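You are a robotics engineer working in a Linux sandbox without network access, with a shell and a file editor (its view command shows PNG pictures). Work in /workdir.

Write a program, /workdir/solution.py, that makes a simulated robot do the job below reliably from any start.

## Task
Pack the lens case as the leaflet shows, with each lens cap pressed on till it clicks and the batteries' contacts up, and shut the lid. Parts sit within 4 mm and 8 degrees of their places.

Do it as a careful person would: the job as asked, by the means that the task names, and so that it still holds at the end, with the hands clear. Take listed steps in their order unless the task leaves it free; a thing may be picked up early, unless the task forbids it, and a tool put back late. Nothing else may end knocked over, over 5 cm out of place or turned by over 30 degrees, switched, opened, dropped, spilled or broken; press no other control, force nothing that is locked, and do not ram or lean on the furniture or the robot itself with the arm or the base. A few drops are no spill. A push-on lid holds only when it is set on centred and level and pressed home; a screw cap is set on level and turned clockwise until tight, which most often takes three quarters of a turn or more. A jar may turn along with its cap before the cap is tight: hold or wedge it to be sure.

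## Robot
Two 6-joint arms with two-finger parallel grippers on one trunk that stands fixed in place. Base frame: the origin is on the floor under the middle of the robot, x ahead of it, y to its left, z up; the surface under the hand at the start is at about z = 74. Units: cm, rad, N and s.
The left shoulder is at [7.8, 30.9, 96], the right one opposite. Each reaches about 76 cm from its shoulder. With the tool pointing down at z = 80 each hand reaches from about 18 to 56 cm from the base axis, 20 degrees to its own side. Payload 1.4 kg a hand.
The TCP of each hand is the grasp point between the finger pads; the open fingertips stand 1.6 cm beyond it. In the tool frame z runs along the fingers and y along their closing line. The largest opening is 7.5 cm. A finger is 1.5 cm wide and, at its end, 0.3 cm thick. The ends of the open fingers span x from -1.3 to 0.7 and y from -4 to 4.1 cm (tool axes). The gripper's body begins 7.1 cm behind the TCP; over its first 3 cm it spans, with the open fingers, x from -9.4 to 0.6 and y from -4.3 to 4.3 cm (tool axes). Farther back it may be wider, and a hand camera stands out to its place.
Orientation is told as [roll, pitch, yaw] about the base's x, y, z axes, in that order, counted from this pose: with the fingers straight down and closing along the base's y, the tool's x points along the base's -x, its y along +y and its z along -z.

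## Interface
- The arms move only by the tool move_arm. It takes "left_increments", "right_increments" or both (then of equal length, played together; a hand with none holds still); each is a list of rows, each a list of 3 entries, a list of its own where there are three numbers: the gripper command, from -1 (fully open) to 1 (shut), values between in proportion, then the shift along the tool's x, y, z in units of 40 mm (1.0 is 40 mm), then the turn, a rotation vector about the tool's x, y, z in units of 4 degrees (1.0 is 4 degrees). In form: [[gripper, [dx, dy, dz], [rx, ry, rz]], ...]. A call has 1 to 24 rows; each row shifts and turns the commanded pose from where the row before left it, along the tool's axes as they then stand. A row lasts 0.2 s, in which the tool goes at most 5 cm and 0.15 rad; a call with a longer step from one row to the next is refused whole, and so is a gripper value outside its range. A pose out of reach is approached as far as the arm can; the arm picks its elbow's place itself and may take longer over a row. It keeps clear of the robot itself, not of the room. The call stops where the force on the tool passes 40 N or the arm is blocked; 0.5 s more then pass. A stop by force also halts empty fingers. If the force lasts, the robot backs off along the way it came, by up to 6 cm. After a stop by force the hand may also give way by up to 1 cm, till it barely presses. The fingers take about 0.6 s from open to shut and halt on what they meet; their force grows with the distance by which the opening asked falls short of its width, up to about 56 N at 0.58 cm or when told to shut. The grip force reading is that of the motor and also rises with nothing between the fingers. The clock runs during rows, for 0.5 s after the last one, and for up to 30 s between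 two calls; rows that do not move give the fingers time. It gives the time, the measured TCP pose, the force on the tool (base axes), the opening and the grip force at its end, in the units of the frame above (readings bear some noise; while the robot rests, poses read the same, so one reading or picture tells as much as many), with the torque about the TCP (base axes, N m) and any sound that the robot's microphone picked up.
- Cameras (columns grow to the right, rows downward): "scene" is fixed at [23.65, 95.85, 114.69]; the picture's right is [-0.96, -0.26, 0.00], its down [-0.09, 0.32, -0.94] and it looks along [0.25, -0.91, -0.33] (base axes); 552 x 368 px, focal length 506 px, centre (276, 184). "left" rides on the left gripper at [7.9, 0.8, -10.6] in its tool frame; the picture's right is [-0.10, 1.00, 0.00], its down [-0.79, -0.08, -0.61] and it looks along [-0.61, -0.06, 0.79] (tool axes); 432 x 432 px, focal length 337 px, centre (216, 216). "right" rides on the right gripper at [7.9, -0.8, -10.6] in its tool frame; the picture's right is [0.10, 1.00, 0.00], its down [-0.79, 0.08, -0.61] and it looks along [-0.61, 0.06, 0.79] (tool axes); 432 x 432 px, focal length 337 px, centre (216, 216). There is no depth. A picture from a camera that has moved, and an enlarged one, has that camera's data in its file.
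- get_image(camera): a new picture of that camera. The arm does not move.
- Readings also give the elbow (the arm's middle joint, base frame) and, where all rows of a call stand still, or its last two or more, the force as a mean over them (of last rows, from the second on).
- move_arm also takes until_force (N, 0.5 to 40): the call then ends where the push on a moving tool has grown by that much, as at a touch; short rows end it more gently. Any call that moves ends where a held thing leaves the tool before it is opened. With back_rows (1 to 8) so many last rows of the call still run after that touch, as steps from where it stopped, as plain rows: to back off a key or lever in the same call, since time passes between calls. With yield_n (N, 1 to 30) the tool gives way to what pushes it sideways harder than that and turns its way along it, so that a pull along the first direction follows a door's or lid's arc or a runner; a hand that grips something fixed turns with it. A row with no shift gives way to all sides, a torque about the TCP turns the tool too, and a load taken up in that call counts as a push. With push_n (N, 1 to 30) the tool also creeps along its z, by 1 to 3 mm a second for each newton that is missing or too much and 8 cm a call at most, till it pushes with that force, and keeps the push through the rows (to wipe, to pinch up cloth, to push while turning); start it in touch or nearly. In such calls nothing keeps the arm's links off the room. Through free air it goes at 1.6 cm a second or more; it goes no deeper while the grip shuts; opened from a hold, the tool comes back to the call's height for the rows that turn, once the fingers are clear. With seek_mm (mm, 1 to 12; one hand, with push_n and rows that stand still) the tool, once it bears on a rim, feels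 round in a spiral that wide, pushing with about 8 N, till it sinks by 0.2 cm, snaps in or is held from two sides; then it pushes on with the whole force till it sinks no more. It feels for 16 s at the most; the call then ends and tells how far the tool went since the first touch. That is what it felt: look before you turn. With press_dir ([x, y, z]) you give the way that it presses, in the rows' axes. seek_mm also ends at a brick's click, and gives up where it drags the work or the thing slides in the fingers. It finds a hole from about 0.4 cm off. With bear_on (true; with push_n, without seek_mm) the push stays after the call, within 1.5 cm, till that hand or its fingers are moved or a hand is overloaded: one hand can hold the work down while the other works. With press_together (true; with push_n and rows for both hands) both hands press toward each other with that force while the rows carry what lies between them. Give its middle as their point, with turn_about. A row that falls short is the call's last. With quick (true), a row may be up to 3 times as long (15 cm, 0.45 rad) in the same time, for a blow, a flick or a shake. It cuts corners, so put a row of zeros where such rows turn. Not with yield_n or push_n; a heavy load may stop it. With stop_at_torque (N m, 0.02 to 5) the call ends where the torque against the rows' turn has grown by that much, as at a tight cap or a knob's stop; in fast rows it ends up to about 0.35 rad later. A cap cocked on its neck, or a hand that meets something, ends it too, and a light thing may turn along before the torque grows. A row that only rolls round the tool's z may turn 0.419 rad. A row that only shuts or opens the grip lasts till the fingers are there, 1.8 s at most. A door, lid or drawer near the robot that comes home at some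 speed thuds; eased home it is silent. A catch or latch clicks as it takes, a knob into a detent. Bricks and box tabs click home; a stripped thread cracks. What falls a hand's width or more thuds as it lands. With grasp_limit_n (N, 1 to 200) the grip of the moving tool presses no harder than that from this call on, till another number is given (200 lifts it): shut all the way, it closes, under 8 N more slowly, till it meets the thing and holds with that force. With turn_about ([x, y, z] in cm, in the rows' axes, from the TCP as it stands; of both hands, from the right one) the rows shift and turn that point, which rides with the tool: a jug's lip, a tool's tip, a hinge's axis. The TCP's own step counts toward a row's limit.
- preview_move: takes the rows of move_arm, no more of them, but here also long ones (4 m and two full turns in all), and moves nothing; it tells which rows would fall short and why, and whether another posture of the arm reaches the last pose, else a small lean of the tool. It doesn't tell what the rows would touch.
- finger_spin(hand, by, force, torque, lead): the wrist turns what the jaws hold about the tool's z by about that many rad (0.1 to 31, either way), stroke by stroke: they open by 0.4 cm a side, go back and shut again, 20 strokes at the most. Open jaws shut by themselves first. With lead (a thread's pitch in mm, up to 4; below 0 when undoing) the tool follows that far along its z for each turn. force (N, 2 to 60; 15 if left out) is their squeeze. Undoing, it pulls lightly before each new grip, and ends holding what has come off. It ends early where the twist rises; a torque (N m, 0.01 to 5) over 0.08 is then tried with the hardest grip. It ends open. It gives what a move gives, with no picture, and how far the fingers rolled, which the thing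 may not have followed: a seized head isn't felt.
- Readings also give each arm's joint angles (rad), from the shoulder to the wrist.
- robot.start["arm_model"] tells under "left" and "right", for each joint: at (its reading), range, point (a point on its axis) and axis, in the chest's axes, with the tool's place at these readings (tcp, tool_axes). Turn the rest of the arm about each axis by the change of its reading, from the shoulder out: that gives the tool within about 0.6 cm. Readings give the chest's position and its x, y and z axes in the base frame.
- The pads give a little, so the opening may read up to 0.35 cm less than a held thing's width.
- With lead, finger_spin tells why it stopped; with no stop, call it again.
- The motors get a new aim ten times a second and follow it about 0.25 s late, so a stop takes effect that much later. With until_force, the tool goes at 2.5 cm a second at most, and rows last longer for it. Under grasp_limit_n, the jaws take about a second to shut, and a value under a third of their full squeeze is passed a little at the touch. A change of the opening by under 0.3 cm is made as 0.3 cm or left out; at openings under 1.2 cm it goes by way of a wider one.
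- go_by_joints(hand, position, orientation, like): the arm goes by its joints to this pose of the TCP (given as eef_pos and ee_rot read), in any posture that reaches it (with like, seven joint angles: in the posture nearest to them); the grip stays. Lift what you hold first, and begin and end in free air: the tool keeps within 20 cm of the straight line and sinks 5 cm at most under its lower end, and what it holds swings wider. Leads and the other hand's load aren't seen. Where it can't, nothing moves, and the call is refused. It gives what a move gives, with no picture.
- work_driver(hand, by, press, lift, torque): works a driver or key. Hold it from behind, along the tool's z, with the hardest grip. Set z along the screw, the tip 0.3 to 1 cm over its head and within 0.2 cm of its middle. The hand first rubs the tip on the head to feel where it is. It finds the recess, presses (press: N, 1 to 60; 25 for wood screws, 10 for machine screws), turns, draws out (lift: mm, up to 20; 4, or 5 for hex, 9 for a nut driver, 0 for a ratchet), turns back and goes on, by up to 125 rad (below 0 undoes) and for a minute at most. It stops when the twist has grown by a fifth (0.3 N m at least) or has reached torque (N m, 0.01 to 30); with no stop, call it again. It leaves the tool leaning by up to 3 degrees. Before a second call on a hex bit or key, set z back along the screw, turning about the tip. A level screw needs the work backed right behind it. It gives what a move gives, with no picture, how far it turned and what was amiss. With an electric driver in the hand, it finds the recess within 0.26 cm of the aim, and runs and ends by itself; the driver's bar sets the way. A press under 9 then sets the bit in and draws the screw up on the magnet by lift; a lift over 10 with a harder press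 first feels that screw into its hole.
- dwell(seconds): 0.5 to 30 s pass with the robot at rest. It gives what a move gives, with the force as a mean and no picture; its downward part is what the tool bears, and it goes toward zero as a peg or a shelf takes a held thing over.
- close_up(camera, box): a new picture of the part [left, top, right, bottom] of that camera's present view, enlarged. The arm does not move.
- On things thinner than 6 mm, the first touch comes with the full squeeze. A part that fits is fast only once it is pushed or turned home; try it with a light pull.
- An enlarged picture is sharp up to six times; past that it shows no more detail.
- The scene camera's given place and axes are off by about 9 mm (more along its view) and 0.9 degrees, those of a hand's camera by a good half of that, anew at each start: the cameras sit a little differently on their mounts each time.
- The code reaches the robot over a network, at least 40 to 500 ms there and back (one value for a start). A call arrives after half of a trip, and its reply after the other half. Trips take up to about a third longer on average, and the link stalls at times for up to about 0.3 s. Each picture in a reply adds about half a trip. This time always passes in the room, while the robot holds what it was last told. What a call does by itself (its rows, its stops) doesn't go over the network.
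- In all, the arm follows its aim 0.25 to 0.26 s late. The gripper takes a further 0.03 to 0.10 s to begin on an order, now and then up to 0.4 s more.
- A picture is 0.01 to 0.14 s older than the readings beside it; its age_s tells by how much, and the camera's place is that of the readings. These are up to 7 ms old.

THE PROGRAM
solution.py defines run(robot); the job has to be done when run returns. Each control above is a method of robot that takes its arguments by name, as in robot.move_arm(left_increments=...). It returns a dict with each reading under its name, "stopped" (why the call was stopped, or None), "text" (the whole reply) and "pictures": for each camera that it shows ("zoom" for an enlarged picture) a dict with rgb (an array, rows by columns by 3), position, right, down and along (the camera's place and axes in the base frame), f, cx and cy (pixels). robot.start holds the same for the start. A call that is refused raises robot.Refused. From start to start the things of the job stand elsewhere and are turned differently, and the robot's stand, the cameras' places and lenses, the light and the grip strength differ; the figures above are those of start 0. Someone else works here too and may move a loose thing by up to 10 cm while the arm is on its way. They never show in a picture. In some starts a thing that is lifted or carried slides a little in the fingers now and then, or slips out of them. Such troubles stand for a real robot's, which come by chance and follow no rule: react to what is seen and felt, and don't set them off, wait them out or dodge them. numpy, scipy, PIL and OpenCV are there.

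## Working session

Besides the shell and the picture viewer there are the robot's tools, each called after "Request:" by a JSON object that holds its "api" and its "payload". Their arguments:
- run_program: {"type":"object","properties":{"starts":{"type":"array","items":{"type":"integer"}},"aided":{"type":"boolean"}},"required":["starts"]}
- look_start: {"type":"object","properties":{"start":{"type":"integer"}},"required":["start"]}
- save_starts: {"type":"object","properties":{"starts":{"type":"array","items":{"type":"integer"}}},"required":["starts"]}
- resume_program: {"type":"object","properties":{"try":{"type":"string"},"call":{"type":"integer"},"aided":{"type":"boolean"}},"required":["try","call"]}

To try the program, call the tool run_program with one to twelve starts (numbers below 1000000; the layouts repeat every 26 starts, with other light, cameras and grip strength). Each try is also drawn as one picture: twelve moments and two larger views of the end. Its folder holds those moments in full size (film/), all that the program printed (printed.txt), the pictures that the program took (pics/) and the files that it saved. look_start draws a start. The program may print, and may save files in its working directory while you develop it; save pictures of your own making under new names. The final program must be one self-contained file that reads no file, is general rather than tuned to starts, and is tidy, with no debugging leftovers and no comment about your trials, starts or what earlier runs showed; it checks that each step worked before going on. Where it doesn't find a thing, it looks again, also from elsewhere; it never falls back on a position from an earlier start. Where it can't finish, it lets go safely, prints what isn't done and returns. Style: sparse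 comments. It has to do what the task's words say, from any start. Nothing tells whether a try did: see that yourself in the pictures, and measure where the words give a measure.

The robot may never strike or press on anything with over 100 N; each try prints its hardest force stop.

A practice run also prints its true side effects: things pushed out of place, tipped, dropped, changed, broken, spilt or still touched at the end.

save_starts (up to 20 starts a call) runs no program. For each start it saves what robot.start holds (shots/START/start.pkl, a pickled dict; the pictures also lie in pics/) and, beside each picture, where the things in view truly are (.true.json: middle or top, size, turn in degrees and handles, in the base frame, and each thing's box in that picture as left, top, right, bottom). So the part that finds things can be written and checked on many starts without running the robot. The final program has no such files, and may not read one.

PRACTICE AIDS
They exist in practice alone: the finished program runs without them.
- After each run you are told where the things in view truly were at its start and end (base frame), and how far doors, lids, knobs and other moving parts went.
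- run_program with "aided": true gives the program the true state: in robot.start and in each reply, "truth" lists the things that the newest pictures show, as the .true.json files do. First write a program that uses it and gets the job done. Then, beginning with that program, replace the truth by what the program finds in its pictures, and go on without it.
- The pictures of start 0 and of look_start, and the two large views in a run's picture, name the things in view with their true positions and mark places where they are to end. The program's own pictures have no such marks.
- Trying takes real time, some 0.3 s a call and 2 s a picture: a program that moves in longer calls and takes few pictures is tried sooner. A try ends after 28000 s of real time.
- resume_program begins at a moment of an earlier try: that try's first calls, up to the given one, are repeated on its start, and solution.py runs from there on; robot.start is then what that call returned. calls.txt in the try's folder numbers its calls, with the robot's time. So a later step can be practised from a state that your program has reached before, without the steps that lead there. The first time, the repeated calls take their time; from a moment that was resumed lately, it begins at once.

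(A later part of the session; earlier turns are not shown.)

```bash
cd /workdir; sed -n 215,230p src/b_edges.py; sed -n 1,40p src/c_models.py; cat src/e_body.py src/f_arm.py
```

```text
    return R.T @ doubt(*sigma) @ R


def climb(view, model, poses, middle, steps):
    """Moves each pose to the best of random ones near it, by steps (cm, rad) that shrink. Square poses stay square."""
    for move, swing in steps:
        twists = RANDOM.normal(size=(80, 6)) * np.repeat([move, swing], 3) * np.linspace(0, 1.5, 80)[:, None]
        changes = np.where(is_square(poses)[:, None, None, None], from_twist(twists * [1, 1, 1, 0, 0, 1]), from_twist(twists))
        pivots = shift(*(poses @ middle)[:, :3, 3].T)[:, None]
        trials = pivots @ changes @ inv(pivots) @ poses[:, None]
        scores = match(view, model, trials.reshape(-1, 4, 4), 0.8 * move).reshape(len(poses), -1)
        poses = trials[np.arange(len(poses)), scores.argmax(1)]
    return poses, scores.max(1)


# The things of the job. A part's frame is at the middle of its foot, the case's at the middle of its foam's top,
# with x along the hinge and y toward it.

ANY = (0, 0, 0)
ON_DARK = {'red': (1, -0.3, -0.3), 'yellow': (1, 0.8, -0.4), 'green': (-0.3, 1, 0.1), 'white': (1, 1, 1),
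           'orange': (1, 0.5, -0.2), 'blue': (0, 0.4, 1), 'grey': (1, 1, 1)}
ON_TABLE = {'red': (1, -0.6, -0.4), 'yellow': (0.6, 0.4, -1), 'green': (-0.65, 1, -0.35), 'white': (1, 0.6, 0.2),
            'orange': (1, 0, -1), 'blue': (-1, 0, 1), 'grey': (-1, 0, 1), 'gold': (0.5, 0.3, -1),
            'black': (0.45, -0.25, -1)}
HUES = {'red': ((0.55, -0.15), (2, 0.1)), 'yellow': ((0.15, 0.5), (0.35, 1.6)), 'green': ((-0.4, 0.25), (-1.6, 1.4)),
        'white': ((-0.25, -0.25), (0.15, 0.15))}
LENSES = {'red': (5.5, 4.8, -10.72), 'yellow': (5.1, 5.2, -3.42), 'green': (4.7, 5.5, 3.88), 'white': (4.3, 5.8, 11.18)}
FILTERS = {'orange': -11.5, 'blue': -7.5, 'grey': -3.5}
RACK_SLOTS, RACK_FLOOR = (-4.2, 0, 4.2), 0.6
WELL_Y, SLOT_Y, POCKET_Y, POCKETS = 4.2, -3.8, -4.0, (3.5, 10.3)
FOAM, DEPTH = TABLE + 3.8, 3.0
HINGE, LID_LENGTH, LID_DEPTH = 8.9, 17.6, 4.4
LID_OPEN, LID_AJAR = 108 * DEG, 60 * DEG
CAP_HEIGHT, CAP_DEPTH = 1.4, 1.1


def has_hue(logs, colour, within=0.3):
    """HUES gives each paint's range of (red - green, green - blue); yellow is paler still in full sun."""
    a, b = np.array(HUES[colour])
    chroma = -np.diff(logs, axis=-1) - a
    bleached = np.clip(logs.max(-1) - 0.3, 0, 0.3) * (colour == 'yellow')
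    return norm(chroma - np.clip(chroma @ (b - a) / ((b - a) @ (b - a)), -bleached, 1)[..., None] * (b - a)) < within


def case_edges():
    labels = [marking(oblong(x, 0.7, -0.15, 2.65, 0.76, 0.33), ON_DARK[c]) for c, (_, _, x) in LENSES.items()]
    labels += [marking(oblong(x, -7.34, -0.15, 2.24, 0.94, 0.33), ON_DARK[c]) for c, x in FILTERS.items()]
    return Edges(*labels, marking(oblong(0, 0, -0.15, 29.98, 16.37, 0.8), (-1, -0.1, 0.5)))


def bevelled_top(radius, height, count, step):
    """The outline of a round top with a bevelled edge: either of the bevel's rims, as the view has it."""
    place, tangent, out = circle(0, 0, height, radius, count)


# The arms' shape as balls (x, y, z, radius), and paths that keep it clear of things.

def balls(a, b, count):
    return np.linspace(a, b, count)


FINGER = np.vstack([balls((0.45, 0.15, 1.45, 0.2), (0.35, 0.35, -1.2, 0.35), 5),
                    balls((-0.4, 0.12, 1.45, 0.17), (-1.7, 0.15, 0.15, 0.2), 3),
                    balls((-2.5, 0.2, -0.8, 0.25), (-4.8, 0.3, -3.4, 0.3), 4),
                    balls((0.15, 0.6, -2.3, 0.6), (-0.4, 1.4, -5.3, 1.3), 3),
                    balls((-1.2, 0.3, -1.2, 0.35), (-3.2, 0.9, -4.8, 0.9), 3),
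                    balls((-6.3, 0.4, -4.1, 0.4), (-9.1, 0.5, -4.8, 0.5), 3),
                    balls((-3.5, 1.2, -6.5, 1.3), (-8.3, 1.0, -6.5, 1.2), 3)])
PALM = np.vstack([balls((x, -2.9, -8.4, 2.1), (x, 2.9, -8.4, 2.1), 3) for x in (-1, -4.4, -7.8)]
                 + [balls((-4.4, 0, -11.5, 3.6), (-4.4, 0, -16.6, 3.6), 3),
                    balls((1.5, 0, -12.3, 1.3), (5.5, 0, -12.3, 1.3), 3), [[8.5, 0, -11.5, 2.3]]])
WRIST_BALLS = np.array([[0, 0, 0, 4.5], [0, 0, 4, 4], [-4, 0, WRIST, 4], [3, 0, WRIST, 3.5]])
FORE_BALLS = balls((0, 0, 0, 5), (0, 0, FORE - 4, 4), 6)
UPPER_BALLS = balls((0, 0, 8, 5), (0, 0, UPPER - 5, 5), 3)
STAND = [Solid(shift(), (-20, 17.3), (-47, 47), (0, 89), owner='stand')]


def hand_balls(width):
    finger = FINGER + [0, width / 2, 0, 0]
    return np.vstack([finger, finger * [1, -1, 1, 1], PALM])


def part_balls(thing, hold):
    """A held part's rims, in the tool frame."""
    x, y, z = thing.size
    rim = oblong(0, 0, 0, x, y, 1.0)[0] if thing.period else circle(0, 0, 0, x / 2, 14)[0]
    points = apply(hold, np.vstack([rim + EZ * h for h in np.linspace(0, z, int(z / 2) + 2)] + [0 * EZ]))
    return np.c_[points, np.zeros(len(points))]


class Trouble(Exception):
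    """A step didn't go as planned; the caller may try again."""


LEVER = np.array([40, 40, 32, 22, 18, 10])


class Arm:
    def __init__(self, robot, world, side):
        self.robot, self.world, self.side = robot, world, side
        self.name = 'left' if side > 0 else 'right'
        self.heard = ''
        self.read(robot.start)
        self.command = fk(side, self.q)
        self.take_up()
        self.grip, self.other = -1.0, None
        self.held, self.hold, self.first_hold, self.held_width = None, None, None, 0.0
        self.lens = robot.start['pictures'][self.name]
        self.eye = inv(self.aim) @ np.r_[self.lens['position'], 1]
        self.park = np.array([0.75 * side, -0.3, 1.75, 1.48, 0, 0])

    def read(self, reply):
        roll, pitch, yaw = reply[self.name + '_ee_rot']
        self.q = ik(self.side, shift(*reply[self.name + '_eef_pos']) @ turn(2, yaw) @ turn(1, pitch) @ turn(0, roll) @ DOWN)
        self.width, self.force = reply[self.name + '_gripper_width'], np.array(reply[self.name + '_ft_force'])
        self.stopped, self.fell_short = reply['stopped'], 'out of reach' in reply['text']
        self.heard += ''.join(line for line in reply['text'].splitlines() if line.startswith('heard'))

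    def take_up(self):
        """Counts the posture as the aim; the command's lead over it makes up for the joints' sag and friction."""
        self.aim, self.lead = fk(self.side, self.q), ik(self.side, self.command) - self.q

    def command_for(self, q):
        return fk(self.side, np.clip(q + self.lead, Q_LOW - Q_SPARE, Q_HIGH + Q_SPARE))

    def tool_at(self, q):
        return self.world.calibration.tool(self.side, q)

    def joints(self, T):
        return self.world.calibration.joints(self.side, T)

    @property
    def tool(self):
        return self.tool_at(self.q)

    @property
    def mount(self):
        return self.world.calibration.mount(self.side)

    def frames(self, q):
        cal = self.world.calibration
        return [cal.base(self.side) @ T for T in links(self.side, q + cal.errors(self.side)[0])]

    def solids(self, q):
        upper, fore, wrist, tool = self.frames(q)
        return [Solid(upper, (-5, 5), (-5, 5), (-10, UPPER + 4)), Solid(fore, (-5, 5), (-5, 5), (0, FORE + 4)),
                Solid(wrist, (-8, 6), (-5, 5), (0, WRIST + 4)), Solid(tool, (-10, 11), (-7, 7), (-17, 5))]

    def gaps(self, q, solids, width=None, load=None):
        """For each posture, the distance from the solids (4 at most) and the height over the table."""
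        hand = hand_balls(self.width if width is None else width)
        shapes = UPPER_BALLS, FORE_BALLS, WRIST_BALLS, hand if load is None else np.vstack([hand, load])
        gap, low = np.full((2, q.size // 6), [[4.0], [np.inf]])
        for T, shape in zip(self.frames(q.reshape(-1, 6)), shapes):
            points, radii = apply(T.astype(np.float32), shape[:, :3].astype(np.float32)), shape[:, 3].astype(np.float32)
            axes = np.ascontiguousarray(points.T)
            least, most = (axes - radii[:, None]).min(1), (axes + radii[:, None]).max(1)
            low = np.minimum(low, least[2])
            for solid in solids:
                middle, reach = solid.pose[:3, 3:], solid.reach[:, None] + 4
                near = np.flatnonzero(((least < middle + reach) & (most > middle - reach)).all(0))
                if len(near):
                    gap[near] = np.minimum(gap[near], (solid.distance(points[near]) - radii).min(1))
        return np.stack([gap, low - TABLE], -1).reshape(*q.shape[:-1], 2)

    def obstacles(self):
        return self.world.solids((self.held,)) + STAND + self.other.solids(self.other.q)

    @property
    def load(self):
        return None if self.held is None else part_balls(self.held, self.hold)

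    @property
    def parked(self):
        return norm((self.q - self.park) * LEVER) < 4

    @property
    def dropped(self):
        return self.held is not None and self.width < self.held_width - 0.45

    def play(self, poses, rest=1, **options):
        """Commands the tool through poses as the readings would give them. Says if it went without a stop."""
        poses = list(poses)
        poses += (poses[-1:] or [self.aim]) * rest
        for start in range(0, len(poses), 24):
            rows = []
            for self.aim in poses[start:start + 24]:
                step = to_twist(inv(self.command) @ self.command_for(ik(self.side, self.aim)))
                step /= max(1, norm(step[:3]) / 4.9, norm(step[3:]) / 0.148)
                self.command = self.command @ from_twist(step)
                rows.append([self.grip, (step[:3] / 4).tolist(), (step[3:] / (4 * DEG)).tolist()])
            self.read(self.robot.move_arm(**{self.name + '_increments': rows}, **options))
            self.fell_short |= not self.stopped and norm((fk(self.side, self.q) - self.aim)[:3, 3]) > 6
            if self.stopped or self.fell_short:
                self.command = self.command_for(self.q) if self.fell_short else fk(self.side, self.q)
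                self.take_up()
            if self.dropped:
                raise Trouble(f'the {self.held.name} has slipped out')
            if self.stopped or self.fell_short:
                return False
        return True

    def line(self, T, step=1.0, rest=1, **options):
        """Straight to the true pose T. The aim stays where it is put, so that a push can be taken back."""
        goal = fk(self.side, self.joints(T))
        way = np.r_[goal[:3, 3] - self.aim[:3, 3], to_twist(inv(self.aim) @ goal)[3:]]
        swing = np.abs(self.joints(T) - ik(self.side, self.aim))[:3].max()
        count = int(max(norm(way[:3]) / step, max(norm(way[3:]), min(swing, 1)) / min(0.06 * step + 0.02, 0.14))) + 1
        poses = [shift(*way[:3] * k) @ self.aim @ from_twist(np.r_[0, 0, 0, way[3:] * k])
                 for k in np.arange(1, count + 1) / count]
        return self.play(poses, rest, **options)

    def go(self, T, step=1.0):
        """Straight through free air; the joints' sag and friction are taken up into the aim."""
        if not self.line(T, step):
            raise Trouble(f'the {self.name} hand met something')
        self.take_up()

    def push(self, T, force, step=0.5):
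        return self.line(self.tool_at(loaded(self.side, self.joints(T), force)), step, 2)

    def settle(self, T, within, height=0.15):
        """Nudges the hand till it rests at T; the joints stick and slip by about a millimetre."""
        for _ in range(12):
            error = T[:3, 3] - self.tool[:3, 3]
            askew = to_twist(inv(self.tool) @ T)[3:] * [1, 1, 0.6]
            if norm(askew) > 1.2 * DEG or norm(error) > 0.4:
                self.go(T)
            elif norm(error[:2]) > within or abs(error[2]) > height:
                error *= [1, 1, abs(error[2]) > height / 2]
                self.play([shift(*error * 0.75) @ self.aim], 0)
            else:
                break
        self.take_up()

    def set_width(self, width, rows=1, **options):
        self.grip = float(np.clip(1 - width / 3.75, -1, 1))
        self.play([], rows, **options)

    def upright(self, q):
        """The nearest postures in which a held part stands upright, as far as the joints allow."""
        if self.held is None or self.held.tumbled or not len(q):
            return q
        pose = self.tool_at(q) @ self.hold
        axis = unit(np.cross(pose[:, :3, 2], EZ)) * lean_of(pose)[:, None]
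        pose[:, :3, :3] = Rotation.from_rotvec(axis).as_matrix() @ pose[:, :3, :3]
        return np.clip(self.joints(pose @ inv(self.hold)), Q_LOW + 0.25 * np.eye(6)[2], Q_HIGH)

    def way(self, a, b, pace):
        q = np.linspace(a, b, int(norm((b - a) * LEVER) / pace) + 2)
        change = self.upright(q) - q
        if np.abs(change[[0, -1]]).max() > 0.5 or np.abs(np.diff(change, axis=0)).max() > 0.3:
            return q
        return q + change - np.linspace(change[0], change[-1], len(q))

    def route(self, goal, solids):
        """Postures to pass on the way. Margins shrink toward an end that is itself close to something."""
        load, ends = self.load, np.array([self.q, goal])
        at_ends, nearest = self.gaps(ends, solids, load=load), min(outreach(ends).min() - 1, 14)

        def free(a, b):
            qs = self.way(a, b, 1.3)
            away = norm((qs[:, None] - ends) * LEVER)[..., None]
            need = np.minimum((at_ends - 0.15 + away * [slope, 0.1 + 1.3 * slope]).min(1), [2.5, 8.0])
            return outreach(qs).min() > nearest and (self.gaps(qs, solids, load=load) >= need).all()

        slope, trees, tools = 0.15, ([[ends[0]]], [[ends[1]]]), fk(self.side, ends)
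        lifts = ik(self.side, np.vstack([shift(z=up) @ tools @ shift(z=-back) for up, back in ((4, 4), (7, 0), (0, 7))]))
        found = free(*ends) and [ends[0], ends[1]]
        for slope, spread in zip(*grid((0.15, 0.1, 0.05, 0.01), (4, 7, 11, 16, 22))):
            if found:
                break
            vias = ends[0] + (ends[1] - ends[0]) * RANDOM.uniform(-0.2, 1.2, (150, 1)).clip(0, 1)
            vias = np.clip(vias + RANDOM.normal(0, spread, vias.shape) / LEVER, Q_LOW, Q_HIGH)
            vias = self.upright(vias) if slope > 0.07 else vias
            vias = vias[(self.gaps(vias, solids, load=load) > np.minimum(at_ends.min(0) + 1, [2.5, 8])).all(1)]
            vias = sorted(vias, key=lambda v: norm((ends - v) * LEVER).sum())[:16]
            for via in list(lifts[(slack(lifts) > 0) & (spread == 7)]) + vias:
                joined = [next((path + [via] for path in sorted(tree, key=lambda p: norm((p[-1] - via) * LEVER))[:2]
                                if free(path[-1], via)), None) for tree in trees]
                if all(joined):
                    found = joined[0] + joined[1][-2::-1]
                    break
                for tree, path in zip(trees, joined):
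                    tree += [path] if path else []
        if not found:
            raise Trouble(f'no way for the {self.name} arm')
        for k in range(len(found) - 2, 0, -1):
            if free(found[k - 1], found[k + 1]):
                del found[k]
        return found

    def paced(self, path, solids):
        """Tool poses along a route, the closer together the nearer it comes to things or to the arm's full stretch."""
        poses = []
        for a, b in zip(path, path[1:]):
            qs = self.way(a, b, 0.25)
            Ts, room = fk(self.side, qs), self.gaps(qs, solids, load=self.load).min(1)
            steps = inv(Ts[:-1]) @ Ts[1:]
            turns = np.maximum(Rotation.from_matrix(steps[:, :3, :3]).magnitude(), np.abs(np.diff(qs, axis=0))[:, :3].max(1))
            speed = np.clip(np.minimum(0.6 + 0.85 * room, 5 * (qs[:, 2] - BEND)), 1, 4)
            time = np.r_[0, np.cumsum(np.maximum(norm(steps[:, :3, 3]), 29 * turns) / speed[1:])]
            ticks = np.linspace(0, time[-1], int(time[-1]) + 2)[1:]
            poses += list(fk(self.side, np.stack([np.interp(ticks, time, angles) for angles in qs.T], 1))) + [Ts[-1]]
        return poses

    def travel(self, goal):
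        solids = self.obstacles()
        for _ in range(3):
            if self.play(self.paced(self.route(goal, solids), solids)):
                return self.take_up()
            if self.stopped:
                break
        raise Trouble(f'the {self.name} arm was stopped on its way')

    def look(self, points=None):
        """A picture taken at rest; given points, an enlarged one of the square that holds them."""
        for _ in range(5):
            picture = self.robot.get_image(camera=self.name)['pictures'][self.name] if points is None else self.enlarge(points)
            if norm(picture['position'] - (fk(self.side, self.q) @ self.eye)[:3]) < 0.25:
                break
            self.play([], 3)
            self.take_up()
        return View(picture, self)

    def enlarge(self, points):
        X, size = apply(inv(self.tool @ self.mount), points), len(self.lens['rgb'])
        uv = X[:, :2] / np.maximum(X[:, 2:], 1) * self.lens['f'] + [self.lens['cx'], self.lens['cy']]
        side = int(np.clip(np.ptp(uv, axis=0).max(), size / 6, size))
        left, top = np.clip((uv.min(0) + uv.max(0) - side) / 2, 0, size - side).astype(int).tolist()
        return self.robot.close_up(camera=self.name, box=[left, top, left + side, top + side])['pictures']['zoom']

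    def sees(self, q, points, solids):
        """Which points lie, from each posture, in the part of the picture that the fingers leave free."""
        cameras = self.tool_at(q) @ self.mount
        X = apply(inv(cameras), points)
        u, v = np.abs(X[..., 0] / X[..., 2]), X[..., 1] / X[..., 2]
        shown = (X[..., 2] > 8) & (v > -0.56) & ((u < 0.56) & (v < -0.16) | (u < 0.17) & (v < 0.22))
        return shown & self.world.in_sight(cameras[..., None, :3, 3], points + 0 * X, solids=solids, margin=0.5)

    def postures(self, count):
        q = RANDOM.uniform([-1.25, -0.6, 0.5, 0.3, -0.9, -1.95], [1.25, 1.3, 2.3, 1.48, 0.9, 1.95], (count, 6))
        tool = fk(self.side, q)
        return q[(np.abs(tool[:, 2, 3] - 95) < 12) & (tool[:, 2, 2] < -0.55) & (tool[:, 0, 3] > 20)]

    def go_to_best(self, q, cost):
        """Goes to the cheapest of these postures that is well clear of everything and can be got to."""
        q = q[np.argsort(cost)[:min(400, np.isfinite(cost).sum())]]
        for goal in q[(self.gaps(q, self.obstacles(), load=self.load) > [3, 8.5]).all(1)][:4]:
            try:
                self.route(goal, self.obstacles())
            except Trouble:
                continue
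            self.travel(goal)
            return True
        return False
```

```bash
cd /workdir; cat src/g_look.py src/h_plan.py
```

```text
# Finding things.

SWEEP = [(heading, *joints) for headings, joints in (((0.4, 0, -0.4, -0.8), (-0.2, 1.8, 1.48, 0, 0)),
                                                     ((-0.8, -0.4, 0, 0.4), (0.25, 1.25, 1.48, 0, 0)),
                                                     ((0.2, -0.15, -0.5, -0.85), (0.58, 0.92, 1.45, -0.25, 1.57)))
         for heading in headings]
CELLS = np.c_[tuple(grid(np.arange(23, 78, 2.5), np.arange(-55, 56, 2.5), [TABLE + 1.4]))]


class Lookout:
    def __init__(self, robot):
        self.world, self.must_search, self.peeked = World(), False, False
        self.arms = [Arm(robot, self.world, side) for side in (-1, 1)]
        self.arms[0].other, self.arms[1].other = self.arms[::-1]

    def use(self, arm):
        if not arm.other.parked:
            arm.other.travel(arm.other.park)

    def view(self, arm, points=None):
        view = arm.look(points)
        view.hide_gripper()
        return view

    def sweep(self, arm, offset):
        """Pictures of the table from well above it, and those that show how the camera sits against the fingers."""
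        self.use(arm)
        views = []
        for q in SWEEP:
            arm.travel((q + offset * np.array([1, 0, 0, 0, 0, 2])) * [arm.side, 1, 1, 1, arm.side, arm.side])
            views.append(arm.look())
        blend = copy.copy(views[0])
        blend.log = np.mean([view.log for view in views], 0)
        fingers = next(([view.without([])] for view in [blend] + views if self.world.see_fingers(view)), [])
        for view in views:
            view.hide_gripper()
        return views, fingers

    def survey(self):
        world, views, fingers = self.world, [], []
        for arm in self.arms:
            arm.go(shift(z=max(102 - arm.tool[2, 3], 0)) @ arm.tool, 2.5)
        for offset in (0, -0.2):
            for arm in self.arms:
                table, own = self.sweep(arm, offset)
                views, fingers = table + views, own + fingers
            if world.search_case(views[::2]) or world.search_case(views[1::2]):
                break
        else:
            raise Trouble('the case was not found')
        world.calibrate(views, fingers)
        world.search_leaflet(views)
        for arm in self.arms[::-1]:
            self.use(arm)
            for y in (10, 35) if world.leaflet is None else ():
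                views += self.view_of(arm, np.array([[68, y * arm.side, TABLE + 7]]), (), 45)
                world.search_leaflet(views)
            for roll in (-1.0, 0.0, 1.0):
                views += self.view_of(arm, apply(world.case, CASE_EDGES.place[::5]), ('case',), 30, roll)
        world.calibrate(views, fingers)
        world.search_leaflet(views)
        self.search([t for t in world.parts if t.kind != 'filter'] + [world.rack], views, looks=8)
        world.measure_table(views)

    def view_of(self, arm, points, skip, distance, roll=None, enlarged=None):
        """Moves to where the points show well and takes a picture: a list of one view, or of none."""
        q, middle = arm.postures(6000), points.mean(0)
        q = q[arm.sees(q, middle[None], [])[:, 0]]
        ray = (arm.tool_at(q) @ arm.mount)[:, :3, 3] - middle
        shown = arm.sees(q, points, self.world.solids(skip)).mean(1)
        cost = 12 * (1 - shown) + np.abs(norm(ray) - distance) / 5 + np.abs(np.arccos(unit(ray)[:, 2]) - 0.45) * 4
        cost += norm((q - arm.q) * LEVER) / 40 if roll is None else 2 * np.abs(q[:, 5] - roll) + np.abs(q[:, 4])
        return [self.view(arm, enlarged)] if arm.go_to_best(q, np.where(shown > 0.25, cost, np.inf)) else []

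    def cells(self):
        return CELLS + (self.world.floor(CELLS) - TABLE)[:, None] * EZ

    def cover(self, view):
        eye, cells = view.pose[:3, 3], self.cells()
        shown = np.isfinite(view.colours(shift(), cells)[:, 0]) & self.world.in_sight(eye, cells, margin=1.0)
        return shown * np.clip((55 - norm(cells - eye)) / 25, 0, 0.8)

    def search(self, things, views=(), near=None, looks=20):
        """Looks from ever new places, at what has been seen least, until the things are found and confirmed."""
        world, fits, views = self.world, [], list(views)
        wanted = np.ones(len(CELLS)) if near is None else 0.03 + (norm(CELLS[:, :2] - near[:2]) < 12)
        wanted = wanted * np.clip((76 - np.minimum(*[norm(CELLS[:, :2] - [6, y]) for y in (30, -30)])) / 8, 0, 1)
        for left in range(looks, -1, -1):
            for view in views:
                fits += world.sightings(view, [t for t in things if t.pose is None])
                wanted *= 1 - self.cover(view)
            for thing, votes in world.assign(fits, things):
                place = thing.pose[:2, 3]
                if votes < 0.9 and not self.confirm(thing):
                    thing.pose, fits = None, [f for f in fits if f.thing.name != thing.name
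                                              or norm(f.world[:2, 3] - place) > 1.5]
            if all(t.pose is not None for t in things):
                return True
            wanted *= np.min([s.distance(CELLS) for s in world.solids()], 0) > 1
            views = self.view_most(wanted) if left else []
        return False

    def view_most(self, wanted):
        big, options = [s for s in self.world.solids() if isinstance(s.owner, str)], []
        best = np.argsort(-wanted)[:250]
        cells = self.cells()[best]
        for arm in self.arms:
            if arm.held is None:
                q = arm.postures(3000)
                q = q[(arm.gaps(q, arm.obstacles()) > [3, 8.5]).all(1)]
                reach = norm(cells - (arm.tool_at(q) @ arm.mount)[:, None, :3, 3])
                gain = (arm.sees(q, cells, big) * np.clip((55 - reach) / 25, 0, 0.8)) @ wanted[best]
                options.append((gain.max() * (1 if arm.parked else 1.3), arm, q, gain))
        _, arm, q, gain = max(options, key=lambda option: option[0])
        self.use(arm)
        return [self.view(arm)] if arm.go_to_best(q, -gain) else []

    def search_tumbled(self, part, looks, within):
        world, tried = self.world, []
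        wanted = np.exp(-np.square(norm(CELLS[:, :2] - part.last_pose[:2, 3]) / within))
        for _ in range(looks):
            for view in self.view_most(wanted):
                wanted *= 1 - self.cover(view)
                for pose in world.tumbled_sightings(view, part, within + 3)[:3]:
                    place = (pose @ part.middle)[:3, 3]
                    if not world.proved_empty(place) and sum(norm(place[:2] - other) < 2 for other in tried) < 2:
                        tried.append(place[:2])
                        if self.make_out(part, pose):
                            return

    def two_views(self, part, points, enlarged):
        """Close pictures of the points from two sides, as far as the arms can get them."""
        count = 0
        for arm, roll in itertools.product(self.nearest_arms(points.mean(0)), (-1.0, 1.0)):
            if count < 2:
                self.use(arm)
                for view in self.view_of(arm, points, self.world.mates(part), 22, roll, enlarged):
                    count += 1
                    yield view

    def make_out(self, part, guess):
        part.pose = guess
        around = (guess @ part.middle)[:3, 3] + np.vstack([np.eye(3), -np.eye(3)]) * (norm(part.size) / 2 + 2.2)
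        views = list(self.two_views(part, part.solid().corners(), around))
        if not (views and self.world.make_out(views, part)):
            part.pose = None
        return part.pose is not None

    def search_missing(self):
        """Looks for what hasn't been found or has gone: near its last place first, then farther off."""
        world = self.world
        for looks, within in ((4, 11), (12, 30)):
            standing = [t for t in world.missing() if not t.tumbled and t.kind != 'filter']
            last = [t.last_pose for t in standing if t.last_pose is not None] + [world.case @ shift(y=HINGE + 9)]
            self.search(standing, near=last[0][:3, 3], looks=looks)
            for part in world.missing():
                if part.last_pose is not None and part is not world.rack and not self.dropped_in(part):
                    self.search_tumbled(part, looks // 2 + 2, within)
        self.must_search = False

    def dropped_in(self, part):
        """Whether a part that left the fingers over its pocket has slid home by itself."""
        for seat in self.world.free_seats(part) if part.kind != 'cap' else ():
            pose = self.world.case @ seat
            if norm(pose[:2, 3] - part.last_pose[:2, 3]) < 2.5 and sum(self.seat_verdicts(part, seat)) == 2:
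                part.pose, part.seat, part.tumbled = pose, seat, False
        return part.seat is not None

    def seat_verdicts(self, part, seat):
        solid = part.solid(self.world.case @ seat)
        for view in self.two_views(part, solid.corners()[solid.corners()[:, 2] > FOAM], solid.corners(1)):
            self.world.see_case(self.view(view.arm))
            yield self.world.seated(view, part, seat)

    def nearest_arms(self, point):
        """The arms to look with, one after the other."""
        arms = sorted(self.arms, key=lambda arm: -arm.side * point[1])
        return arms[0], arms[0] if abs(point[1]) > 20 else arms[1]

    def confirm(self, thing):
        for arm in self.nearest_arms(thing.pose[:3, 3]):
            self.use(arm)
            if self.view_of(arm, thing.solid().corners(), (thing,), 24) and self.inspect(arm, thing) is not None:
                return True
        return False

    def inspect(self, arm, thing, within=1.2):
        """Refines a resting thing's pose from an enlarged picture. Gives the pose as this hand sees it, or None."""
        world = self.world
        seen = thing if thing.slot is None else world.rack
        view = self.view(arm, np.vstack([seen.solid().corners(within), thing.solid().corners(within)]))
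        fit = world.refit_tumbled(view, thing, within) if thing.tumbled else world.refit(view, seen, seen.pose, within)
        if fit is None or not thing.tumbled and fit.merit < 0.32:
            return None
        lower = seen.pose[2, 3] - fit.world[2, 3]
        world.move(seen, shift(z=lower * is_square(fit.world)) @ fit.world if thing.tumbled else level(fit.world, TABLE))
        return fit.world if thing.tumbled else shift(z=-lower) @ thing.pose


# Choosing grips. A grip is the tool's pose in the part's frame; grips are tabled by yaw and by tilt of the hand.

TILTS = np.radians(np.arange(-16, 57, 8))
BITE = {'lens': 0.95, 'cap': 1.15, 'filter': 1.3, 'battery': 1.5}
SQUEEZE = {'lens': 40, 'cap': 50, 'filter': 25, 'battery': 35}
Carry = namedtuple('Carry', 'cost arm part grip pose seat')


def cheapest(options):
    return min(options, key=lambda option: option[0])


def grip_yaws(part):
    return np.arange(0, 2 * np.pi - 0.01, np.pi / 2 if part.period else np.pi / 10)


def grips(part):
    pad = part.size[2] - BITE[part.kind] + 0.5 * np.cos(TILTS) + 0.65 * np.abs(np.sin(TILTS))
    return turn(2, grip_yaws(part))[:, None] @ shift(z=pad) @ turn(1, -TILTS) @ DOWN @ shift(z=-1.1)


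def sides(part):
    """Frames in the part, with y along a line on which the fingers can close and z along a way it could stand."""
    return (twins(part)[:, None] @ turn(2, grip_yaws(part))).reshape(-1, 4, 4)


def turning_grips(part):
    """Grips from all around the closing line, in a side's frame."""
    h = part.size[2]
    x, z = {'lens': (0, [1.0, h / 2, h - 1.7, h - 0.45]), 'cap': (0, [0.35, 0.7, 1.05]), 'battery': (0, [1.0, 2.6, 4.2]),
            'filter': ([0.6, -0.6, 0.3, -0.3, 0], [2.5, 2.5, 2.5, 2.5, 4.0])}[part.kind]
    return (shift(x, 0, z)[:, None] @ turn(1, np.radians(np.arange(0, 360, 5))) @ DOWN @ shift(z=-1.1)).reshape(-1, 4, 4)


def rests(part, side, spots):
    """For each spot, the part's four resting poses with this side's closing line level; the first is upright."""
    poses = turn(1, np.arange(4) * np.pi / 2) @ inv(side @ part.middle)
    return spots[..., None, :, :] @ shift(z=-part.lowest(poses)) @ poses


def breadth(part, grip):
    if part.period:
        return np.abs(grip[..., :3, 1]) @ part.size
    return part.size[0] - 0.62 * (part.kind == 'lens') * ((grip @ shift(z=1.1))[..., 2, 3] > part.size[2] - 0.7)


def hover(tool, height):
    """The tool drawn back, halfway between straight up and along its fingers."""
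    way = EZ - tool[..., :3, 2]
    return shift(*np.moveaxis(way / way[..., 2:] * np.asarray(height)[..., None], -1, 0)) @ tool


def hover_height(tool):
    return np.maximum(TABLE + 8.6 - tool[..., 2, 3], 3.5)


def strain(arm, stations, solids, width):
    """How awkward it is to work through each column of tool poses; infinite where it can't be done."""
    q = arm.joints(np.array(stations))
    room, cost = slack(q).min(0), np.full(q.shape[1:-1], np.inf)
    for opening in np.unique(np.round(width, 1)):
        rows = (room > 0.03) & (np.round(width, 1) == opening)
        if rows.any():
            gap, height = np.moveaxis(arm.gaps(q[:, rows], solids, opening).min(0), -1, 0)
            cost[rows] = np.where((gap > 0.3) & (height > 0.15), 0.5 / np.clip(gap, 0.3, 2), np.inf)
    tilt = np.arccos(np.clip(-stations[0][..., 2, 2], -1, 1))
    stretch = np.clip(BEND + 0.7 - q[..., 2].min(0), 0, 0.45)
    return (cost + 0.06 / (np.abs(room) + 0.04) + (tilt / 0.6) ** 2 + (stretch / 0.35) ** 2
            + 0.4 * q[0, ..., 4] ** 2 + 0.12 * q[0, ..., 5] ** 2)


def pick_strain(arm, part, pose, solids, table):
    tool = pose @ table
    cost, fair = np.full(tool.shape[:-2], np.inf), (tool[..., 2, 2] < -0.45) & (np.abs(tool[..., 2, 1]) < 0.4)
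    tool, width = tool[fair], np.broadcast_to(breadth(part, table), fair.shape)[fair]
    stations = [tool, shift(z=2.5) @ tool] + [hover(tool, k * hover_height(tool)) for k in (0.5, 1)]
    cost[fair] = strain(arm, stations, solids, np.minimum(width + 1.7, 7.5))
    return cost


def rise(part):
    return 3.0 if part.kind == 'cap' else DEPTH + 3.5


def place_strain(arm, part, pose, solids):
    tool = pose @ grips(part)
    cost = strain(arm, [shift(z=k * rise(part)) @ tool for k in (0, 0.5, 1)], solids, breadth(part, grips(part)) + 1.0)
    if part.kind == 'cap':
        # A hand that gives way sideways when it presses down would drag the cap off centre.
        q = arm.joints(tool)
        give = (fk(arm.side, loaded(arm.side, q, EZ)) - fk(arm.side, q))[..., :3, 3]
        cost += (np.arccos(unit(give)[..., 2]) / 0.55) ** 2
    return cost


def best_carry(arm, part, picks, places, pose, seat=None):
    """The cheapest grip that suits both ends, with the part turned in its place as that needs."""
    count = len(picks)
    total = picks[:, None] + places[None]
    if part.period:
        total[(np.arange(count)[:, None] + np.arange(count)) % 2 == 1] = np.inf
    # A part that has given trouble is tried with other grips.
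    pick, place, tilt = np.unravel_index((total + part.failures * RANDOM.random(total.shape)).argmin(), total.shape)
    return Carry(total[pick, place, tilt], arm, part, grips(part)[pick, tilt], pose @ turn(2, (place - pick) * 2 * np.pi / count), seat)


def free_spots(world, part, solids, count):
    """Random poses on the table with room around them, and how much."""
    (front, right), (_, left) = world.table
    spots = flat(*RANDOM.uniform([front + 5.5, right + 2, -np.pi], [56, left - 2, np.pi], (count, 3)).T)
    room = np.min([s.distance(spots[:, :3, 3] + EZ * z) for s in solids for z in (1, 5)], 0) - part.size[:2 + part.tumbled].max() / 2
    return spots[room > 2.5], room[room > 2.5]


# Swinging the lid: the open fingers straddle its edge and ride along with it.

Swing = namedtuple('Swing', 'cost arm way goal')
LID_PLAY = 5 * DEG


def straddle(edge, heading, slant, roll):
    """The tool in the lid's frame, pointing along heading in the lid's plane and by slant down through it."""
    half, sin, cos = LID_DEPTH / 2, np.abs(np.sin(slant)), np.cos(slant)
    depth = half * sin + 1.7
    aside = np.sign(slant) * ((half + depth * sin) / cos - half * cos) / 2
    frame = shift(edge[..., 0], edge[..., 1], half) @ turn(2, heading) @ turn(1, slant)
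    return frame @ shift(depth - 1.6, 0, aside) @ turn(1, np.pi / 2) @ turn(2, roll)


def lid_angles(way, start, goal, gap, count):
    """From the angle start to goal, but no lower than where the led point is gap above the case."""
    return np.linspace(start, np.maximum(goal, -gap / way[..., 1]), count, axis=-1)


def lid_path(case, way, angles):
    """Tool poses at the lid's angles. A way holds the point on the edge, its inward heading, the hand's own
    heading and slant at the start and at the end, and its roll."""
    x, y, inward, veer0, veer1, slant0, slant1, roll = [c[..., None] for c in np.moveaxis(way, -1, 0)]
    share = np.clip((LID_OPEN - angles) / (LID_OPEN - 0.15), 0, 1)
    return lid_frame(case, angles) @ straddle(np.stack([x, y], -1), inward + veer0 + (veer1 - veer0) * share,
                                              slant0 + (slant1 - slant0) * share, roll)


def plan_lid(arm, world, case, start, goal, skip=()):
    """The cheapest way for this arm to lead the lid from one angle to another."""
    edges = [(x, -LID_LENGTH, np.pi / 2) for x in (-13, -9, -5, 5, 9, 13)] + [(-15.5, -15, 0), (15.5, -15, np.pi)]
    k, *rest = grid(range(len(edges)), span(0.9, 0.3), span(0.9, 0.3), span(0.6, 0.2), [0.45, 0.58], [-np.pi / 2, np.pi / 2])
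    ways = np.c_[(np.array(edges)[k], *rest)]
    ways = ways[slack(arm.joints(lid_path(case, ways, np.full((1, 1), max(start, goal)))[:, 0])) > 0.04]
    angles = lid_angles(ways, start, goal, 2.2, 7)[:, [0, *range(7), 6]]
    tools = lid_path(case, ways, angles) @ shift(z=-5 * np.r_[1, np.zeros(7), goal > 0])
    q = arm.joints(tools)
    room = slack(q).min(1)
    cost = 0.1 / (np.abs(room) + 0.05) + np.square(ways[:, 3:6]).sum(1) + np.abs(np.diff(q, axis=1)).max((1, 2))
    solids, hand = world.solids(('lid', *skip), case) + STAND, hand_balls(7.5)
    for best in np.split(np.argsort(np.where(room > 0.04, cost, np.inf))[:min(700, (room > 0.04).sum())], [40, 200]):
        for station in range(8, -1, -1):
            if len(best):
                points = apply(inv(lid_frame(case, angles[best, station])) @ tools[best, station], hand[:, :3])
                lid = np.min([s.distance(points + HINGE * EY) - hand[:, 3] for s in case_solids(shift(), 0)[2:]], (0, 2))
                rest = arm.gaps(q[best, station], solids, 7.5)
                best = best[(rest > [0.1 if station > 6 else 0.5, 1]).all(1) & (lid > 0.1)]
        if len(best):
            return Swing(cost[best[0]], arm, ways[best[0]], goal)
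    return Swing(np.inf, arm, None, goal)


# Sliding the case: the shut fingers stand in an empty pocket and pull. It trails like a sledge.

CASE_CENTRE, CASE_GYRATION, PIN_DEPTH = np.array([0, 2.0]), 13.0, 1.8
Drag = namedtuple('Drag', 'arm pocket way length poses')


def trail(case, pocket, ways, steps):
    """The case's pose after each centimetre for which the pocket is pulled along each of the ways."""
    point, yaw, poses = (case @ np.r_[pocket, 0, 1])[:2], np.full(len(ways), yaw_of(case)), []
    lever = pocket - CASE_CENTRE
    for step in range(1, steps + 1):
        r = turn(2, yaw)[:, :2, :2] @ lever
        yaw = yaw + (r[:, 0] * ways[:, 1] - r[:, 1] * ways[:, 0]) / (CASE_GYRATION ** 2 + lever @ lever)
        poses.append(flat(*(point + step * ways).T, yaw, FOAM) @ shift(*-pocket))
    return np.stack(poses, 1)


def pin_poses(arm, point):
    """Tool poses, by roll and tilt, with the shut fingers' ends at a point of the foam's plane, sunk into it."""
    heading = np.arctan2(point[1] - 30 * arm.side, point[0] - 6)
    lean = flat(*point[:2], heading, FOAM - PIN_DEPTH) @ turn(2, span(0.5, 0.5))[:, None] @ turn(1, -TILTS[1:-1])
    return lean[:, :, None] @ DOWN @ turn(2, span(1.6, 0.8)) @ shift(z=-1.6)


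def pin_strain(arm, world, case, pocket, skip=()):
    tool = pin_poses(arm, case @ np.r_[pocket, 0, 1])
    stations = [hover(tool, height) for height in (PIN_DEPTH + 1, PIN_DEPTH + 5)]
    cost = strain(arm, stations, world.solids(skip, case) + STAND, np.zeros(tool.shape[:-2]))
    return np.where(slack(arm.joints(tool)) > 0.03, cost, np.inf)


def outline(thing):
    """Upright discs (x, y, radius, height) that stand for a thing seen from above."""
    if thing.kind == 'rack':
        points = apply(thing.pose, oblong(0, 0, 0, *thing.size[:2] - 1, 1.5)[0])
        return np.array([[x, y, 0.7, 2] for x, y, _ in points])
    middle, corners = (thing.pose @ thing.middle)[:2, 3], thing.solid().corners()
    return np.array([[*middle, norm(corners[:, :2] - middle).max(), corners[:, 2].max() - TABLE + 0.5]])


def clearance(cases, discs):
    """How far each disc stays from the case, its handle and its open lid, for many poses of the case."""
    x, y, _ = np.moveaxis(apply(inv(cases), discs[:, :3]), -1, 0)
    back = np.where(discs[:, 3] <= 2, HINGE + 0.5, HINGE + 3.7 + 0.33 * discs[:, 3])
    boxes = (np.abs(x) - 15.5, np.maximum(y - back, -8.7 - y)), (np.abs(x) - 4.8, np.abs(y + 9.4) - 2)
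    return np.min([np.hypot(np.maximum(a, 0), np.maximum(b, 0)) for a, b in boxes], 0) - discs[:, 2]
```

```bash
cd /workdir; cat src/i_hands.py
```

```text
# Taking things and putting them down.

class Hands(Lookout):
    def pick(self, carry):
        world, arm, part, grip = self.world, carry.arm, carry.part, carry.grip
        self.use(arm)
        across, expected = breadth(part, grip), part.pose
        arm.set_width(min(across + 1.7, 7.5), grasp_limit_n=SQUEEZE[part.kind])
        tool = expected @ grip
        arm.travel(arm.joints(hover(tool, hover_height(tool))))
        pose = self.inspect(arm, part)
        if pose is None:
            self.lose(part if part.slot is None else world.rack)
        if norm(pose[:2, 3] - expected[:2, 3]) > 1:
            raise Trouble(f'the {part.name} has moved')
        tool = pose @ grip
        above = hover(tool, part.solid(pose).corners()[:, 2].max() - tool[2, 3] + 1.6 if part.tumbled else BITE[part.kind] + 0.6)
        arm.go(above)
        arm.settle(above, 0.25, 0.4)
        arm.go(tool, 0.6)
        for higher in (0, 0.25, 0.5):
            arm.settle(shift(z=higher) @ tool, 0.15, 0.12)
            arm.set_width(0, 6)
            misfit = arm.width - across + 0.1
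            if abs(misfit) < (0.8 if part.tumbled and across > 2 else 0.35):
                break
            arm.set_width(min(across + 1.7, 7.5), 3)
            if misfit < 0.4 - across:
                world.empty.append((pose @ part.middle)[:2, 3])
            # Only a lens that was taken by its wider ring is worth another try, a little higher.
            if part.kind != 'lens' or not 0 < misfit < 1 or higher > 0.4:
                self.lose(part)
        # The closing fingers centre the part and square it up.
        arm.hold = arm.first_hold = from_twist(to_twist(inv(arm.tool) @ tool) * [1, 0, 1, 0, 1, 0]) @ inv(grip)
        arm.held, arm.held_width, arm.heard, part.slot = part, arm.width, '', None
        arm.go(shift(z=2.5 + part.tumbled) @ arm.tool, 0.5)
        self.check_hold(arm)

    def mislay(self, thing, tumbled=False):
        self.world.move(thing, None)
        thing.seat, thing.slot, thing.tumbled = None, None, tumbled or thing.tumbled
        self.must_search, self.peeked = True, False

    def lose(self, thing, tumbled=False):
        self.mislay(thing, tumbled)
        raise Trouble(f'the {thing.name} is not where it was thought to be')

    def check_hold(self, arm, view=None):
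        """Finds how the part sits in the fingers; it may have slid or swung about the pads."""
        part = arm.held
        model = part.any_side(48, ANY) if part.tumbled else part.close
        view = view or self.view(arm, part.solid(arm.tool @ arm.hold).corners(0.6))
        x, z, pitch = grid(span(0.66, 0.06), span(1.2, 0.06) - 0.24, span(24 * DEG, 1.5 * DEG))
        holds = shift(x, 0, z + 1.1) @ turn(1, pitch) @ shift(z=-1.1) @ arm.first_hold
        unlikely = 0.09 * np.log1p((x * x + z * z) / 0.16 + (pitch / 0.06) ** 2)
        hold = holds[np.argmax(match(view, model, view.tool @ holds, 0.06) - unlikely)]
        fit = Fit(view, model, inv(arm.mount) @ hold, (0.14, 0.08, 0.05), outer_doubt(hold, 0.05, 0.06, 0.05, 0.015, 0.01, 0.015))
        if fit.support > 0.6:
            arm.hold = arm.mount @ fit.pose
        part.pose = arm.tool @ arm.hold

    def tool_for(self, arm, pose, planned):
        """The tool's pose that puts the held part at pose, turned as near to the planned one as the part allows."""
        tool = pose @ inv(arm.hold)
        error = wrap(yaw_of(planned @ turn(2, np.pi / 2)) - yaw_of(tool @ turn(2, np.pi / 2)))
        place = shift(*pose[:3, 3])
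        return place @ turn(2, error - wrap(error, arm.held.period) if arm.held.period else error) @ inv(place) @ tool

    def sight(self, arm, seat):
        """The held part's place as the hand's camera has it from here, and whether it failed to show as it should."""
        world, part = self.world, arm.held
        part.pose = arm.tool @ arm.hold
        view = self.view(arm).without([part.solid()])
        case = world.see_case(view)
        missed, case = case is None and world.shown(view) >= 30, world.case if case is None else case
        if part.kind != 'cap':
            self.check_hold(arm)
            return case @ seat, missed
        lens = world.part('lens', part.colour)
        lens.pose = case @ lens.seat
        view = self.view(arm, np.vstack([part.solid().corners(0.4), DEPTH * EZ + lens.solid().corners(0.3)[:20]]))
        self.check_hold(arm, view)
        view = view.without([part.solid()])
        fit = Fit(view, world.unhidden(view, lens.model, lens.pose, (lens, part)) or lens.model, inv(view.pose) @ lens.pose,
                  (0.35, 0.2, 0.1, 0.06), doubt(0.15, 0.15, 0.04, 0.003, 0.003, 0.001))
        return (fit.world @ inv(lens.seat) @ seat, False) if fit.support > 0.5 else (case @ seat, missed)

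    def insert(self, carry):
        world, arm, part = self.world, carry.arm, carry.part
        depth = CAP_DEPTH if part.kind == 'cap' else DEPTH
        goal = world.case @ carry.seat

        def target(up):
            tool = self.tool_for(arm, goal, carry.pose @ carry.grip)
            if slack(arm.joints(tool)) < -0.1 or lean_of(inv(carry.pose @ carry.grip) @ tool) > 12 * DEG:
                raise Trouble(f'the {part.name} has swung in the fingers')
            return shift(z=up) @ tool

        def height():
            return (inv(goal) @ arm.tool @ arm.hold)[2, 3]

        arm.travel(arm.joints(target(rise(part))))
        goal, missed_before = self.sight(arm, carry.seat)
        for nudge in (0, 0, -0.2, 0.2, 0):
            arm.go(target(depth + 1))
            arm.settle(target(depth + 1), 0.2, 0.3)
            goal, missed = self.sight(arm, carry.seat)
            if missed and missed_before:
                world.case_lost = True
                raise Trouble('the case is not where it was')
            goal, missed_before = shift(*nudge * unit(arm.tool[:3, 0] * [1, 1, 0])) @ goal, missed
            arm.go(target(depth + 0.45), 0.3)
            arm.settle(target(depth + 0.45), 0.1, 0.2)
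            if (self.press_on if part.kind == 'cap' else self.slide_in)(arm, target, height):
                arm.line(shift(z=-0.2) @ arm.tool, 0.6)
                self.let_go(arm, 1.0)
                part.seat = carry.seat
                arm.go(shift(z=4) @ arm.tool)
                return part.kind == 'cap' or self.check_seat(arm, part)
            reached = height()
            arm.line(arm.tool, 0.6)
            arm.go(shift(z=depth + 1.2 - height()) @ arm.tool, 0.5)
            if not -0.5 < reached < depth + 0.9:
                break
            self.check_hold(arm)
        raise Trouble(f'the {part.name} does not go in')

    def check_seat(self, arm, part):
        view = self.view(arm, part.solid(self.world.case @ part.seat).corners(1.0))
        if not (self.world.seated(view, part, part.seat) or any(self.seat_verdicts(part, part.seat))):
            self.lose(part, tumbled=True)

    def slide_in(self, arm, target, height):
        """Lowers the part into its pocket; one that catches on the rim is led back to the middle and wiggled."""
        arm.line(target(DEPTH - 1.8), 0.25)
        aside = np.zeros(3)
        for radius in (0, 0, 0.3, 0.55):
            if height() > DEPTH - 0.7:
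                aside = np.clip(aside + (target(0) - arm.tool)[:3, 3] * [1, 1, 0], -1, 1)
                arm.push(shift(*aside) @ target(height()), -5 * EZ, 0.3)
            if height() > DEPTH - 0.7 and radius:
                arm.play([shift(*step) @ arm.aim for step in circle(0, 0, 0, radius, 8)[0]] + [arm.aim])
        if height() < DEPTH - 0.7:
            arm.line(target(-0.7), 0.3)
        if 0.4 <= height() < DEPTH - 0.7:
            arm.push(target(0), -7 * EZ)
        return height() < 0.5

    def press_on(self, arm, target, height):
        """Presses straight down till the cap clicks; one that stays on the lens's rim is felt round it first."""
        arm.line(target(CAP_DEPTH - 0.5), 0.2)
        arm.push(target(height()), -5 * EZ)
        if height() > CAP_DEPTH - 0.35:
            down = {'press_dir': (-arm.tool[2, :3]).tolist()}
            if arm.play([], 3, push_n=12, seek_mm=4, **down):
                arm.play([shift(z=-0.3 * k) @ arm.aim for k in (1, 2, 3)], 0, until_force=0.5)
        for force in (11, 17, 24):
            if 'snap' not in arm.heard and -0.5 < height() < CAP_DEPTH - 0.35:
                arm.push(target(height()), -force * EZ)
        return 'snap' in arm.heard

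    def let_go(self, arm, room):
        arm.held.pose, arm.held = arm.tool @ arm.hold, None
        arm.set_width(min(arm.held_width + room, 7.5), 2)
        arm.take_up()

    def set_down(self, carry):
        arm, part = carry.arm, carry.part

        def target(up):
            return shift(z=up) @ self.tool_for(arm, carry.pose, carry.pose @ carry.grip)

        arm.travel(arm.joints(target(2.5)))
        self.check_hold(arm)
        arm.go(target(0.6), 0.6)
        arm.settle(target(0.6), 0.4, 0.25)
        arm.line(target(-0.7), 0.25)
        arm.line(shift(z=-0.15) @ arm.tool, 0.4)
        rest = target(0) @ arm.hold
        self.let_go(arm, 1.8)
        self.world.lay(part, shift(*(part.pose - rest)[:2, 3]) @ rest)
        arm.go(hover(arm.tool, hover_height(arm.tool)), 0.7)
        if self.inspect(arm, part) is None:
            self.lose(part, tumbled=True)

    def carry(self, carry):
        self.pick(carry)
        (self.set_down if carry.seat is None else self.insert)(carry)

    def drag(self, drag):
        world, arm = self.world, drag.arm
        self.use(arm)
        arm.set_width(0, 3)
        costs = [pin_strain(arm, world, case, drag.pocket) for case in (world.case, drag.poses[-1])]
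        choice = np.unravel_index(np.argmin(sum(costs)), costs[0].shape)

        def pin(way):
            return pin_poses(arm, (world.case @ np.r_[drag.pocket, 0, 1])[:2] + way * drag.way)[choice]

        def gone():
            return (arm.tool @ shift(z=1.6) - pin(0) @ shift(z=1.6))[:2, 3] @ drag.way

        arm.travel(arm.joints(hover(pin(0), PIN_DEPTH + 5)))
        world.see_case(self.view(arm))
        arm.go(hover(pin(0), PIN_DEPTH + 0.6), 0.7)
        arm.settle(hover(pin(0), PIN_DEPTH + 0.6), 0.25, 0.3)
        arm.line(hover(pin(0), -0.3), 0.4)
        short = arm.tool[2, 3] - pin(0)[2, 3]
        if short > PIN_DEPTH - 0.6:
            raise Trouble('the fingers do not go into the pocket')
        end, force = drag.length + (1.5 if drag.pocket[1] > 0 else 0.7), 0.0
        for _ in range(30):
            before = gone()
            if before > end - 0.4 or force > 26 or arm.tool[2, 3] > pin(before)[2, 3] + max(short + 0.5, 1.2):
                break
            # Fingers that lean against the way would ride out of the pocket unless they bear down.
            arm.push(pin(min(before + 1.5, end)), force * np.r_[drag.way, min(drag.way @ arm.tool[:2, 2], 0)], 0.7)
            force = max(force + 3 * (min(1.3, end - before) - gone() + before), 0)
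        share = int(np.clip(gone() - end + drag.length - 0.5, 0, len(drag.poses) - 1))
        arm.line(shift(*-0.5 * drag.way) @ arm.tool, 0.7)
        arm.take_up()
        world.calibration.put_case(drag.poses[share], 1.5)
        world.case_lost = True
        arm.go(hover(arm.tool, PIN_DEPTH + 5))

    def find_case(self):
        """Looks for the case where it is thought to be, then all around."""
        world, views = self.world, []
        for arm in sorted(self.arms, key=lambda arm: arm.parked) * 2:
            self.use(arm)
            points = apply(world.case, CASE_EDGES.place[::5])
            for view in self.view_of(arm, points, ('case',), 30 + 4 * len(views)):
                views.append(view)
                world.calibration.put_case(world.case, 1.5)
                if world.see_case(view) is not None or len(views) > 1 and world.search_case(views):
                    world.case_lost = False
                    return
        raise Trouble('the case was not found')

    def swing(self, swing):
        world, (_, arm, way, goal) = self.world, swing
        self.use(arm)
        arm.set_width(7.5, 3)
        angles = lid_angles(way, world.lid, goal - LID_PLAY * (goal == LID_AJAR), 1.3, int(abs(goal - world.lid) / 0.05) + 2)
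        tools = lid_path(world.case, way, angles)
        arm.travel(arm.joints(tools[0] @ shift(z=-5)))
        for back in (2.5, 0):
            arm.go(tools[0] @ shift(z=-back), 0.7)
            arm.settle(tools[0] @ shift(z=-back), 0.3, 0.3)
        arm.play(fk(arm.side, arm.joints(tools)))
        world.lid = goal
        if goal:
            arm.go(lid_path(world.case, way, np.array([goal]))[0], 0.5)
            arm.go(arm.tool @ shift(z=-5), 0.7)
        else:
            out = -(world.case @ turn(2, way[2]))[:3, 0]
            arm.line(shift(*2.4 * out - 0.3 * EZ) @ tools[-1], 0.2)
            arm.go(shift(*1.2 * out + 6 * EZ) @ arm.tool)
        self.see_lid(arm)
        self.must_search = bool(world.missing())
        if abs(world.lid - goal) > (15 * DEG if goal else 0):
            world.case_lost = True
            raise Trouble('the lid has not followed the hand')

    def see_lid(self, arm):
        world, angles = self.world, np.radians(np.arange(-3, 112, 0.7))
        points = apply(lid_frame(world.case, world.lid), oblong(0, -HINGE, 2, 31, 17.4, 3)[0])
        for distance in (34, 42):
            for view in self.view_of(arm, points, ('case', 'lid', *world.parts), distance):
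                scores = match(view, LID_EDGES, lid_frame(world.case, angles), 0.35)
                fit = Fit(view, LID_EDGES, inv(view.pose) @ lid_frame(world.case, angles[scores.argmax()]),
                          (0.6, 0.4, 0.2, 0.1), doubt(0.3, 0.3, 0.2, 0.04, 0.004, 0.012))
                if fit.support > 0.5 and fit.count > 30:
                    angle = -to_twist(inv(world.case) @ fit.world)[3]
                    world.lid = 0.0 if angle < 3 * DEG else LID_OPEN if angle > LID_OPEN - 4 * DEG else angle
                    return

    def put_back(self, arm):
        """Puts the held part on the table, however it sits in the fingers; upright if that can be done."""
        part, grip, solids = arm.held, inv(arm.hold), self.world.solids((arm.held,)) + STAND
        side = max(sides(part), key=lambda side: side[:3, 1] @ grip[:3, 1])
        poses = rests(part, side, free_spots(self.world, part, solids, 3000)[0]).reshape(-1, 4, 4)
        hand = hand_balls(arm.width)
        lift = np.maximum(TABLE + 0.2 - (apply(poses @ grip, hand[:, :3])[..., 2] - hand[:, 3]).min(1), 0)
        cost = pick_strain(arm, part, shift(z=lift) @ poses, solids, grip) + 4 * lift + 8 * (lean_of(poses) > 0.1)
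        cost += norm(poses[:, :3, 3] - arm.tool[:3, 3]) / 15
        if not np.isfinite(cost).any():
            raise Trouble(f'there is nowhere to put the {part.name}')
        self.set_down(Carry(cost.min(), arm, part, grip, poses[cost.argmin()], None))
        if part.kind == 'cap':
            self.mislay(part, tumbled=True)
```

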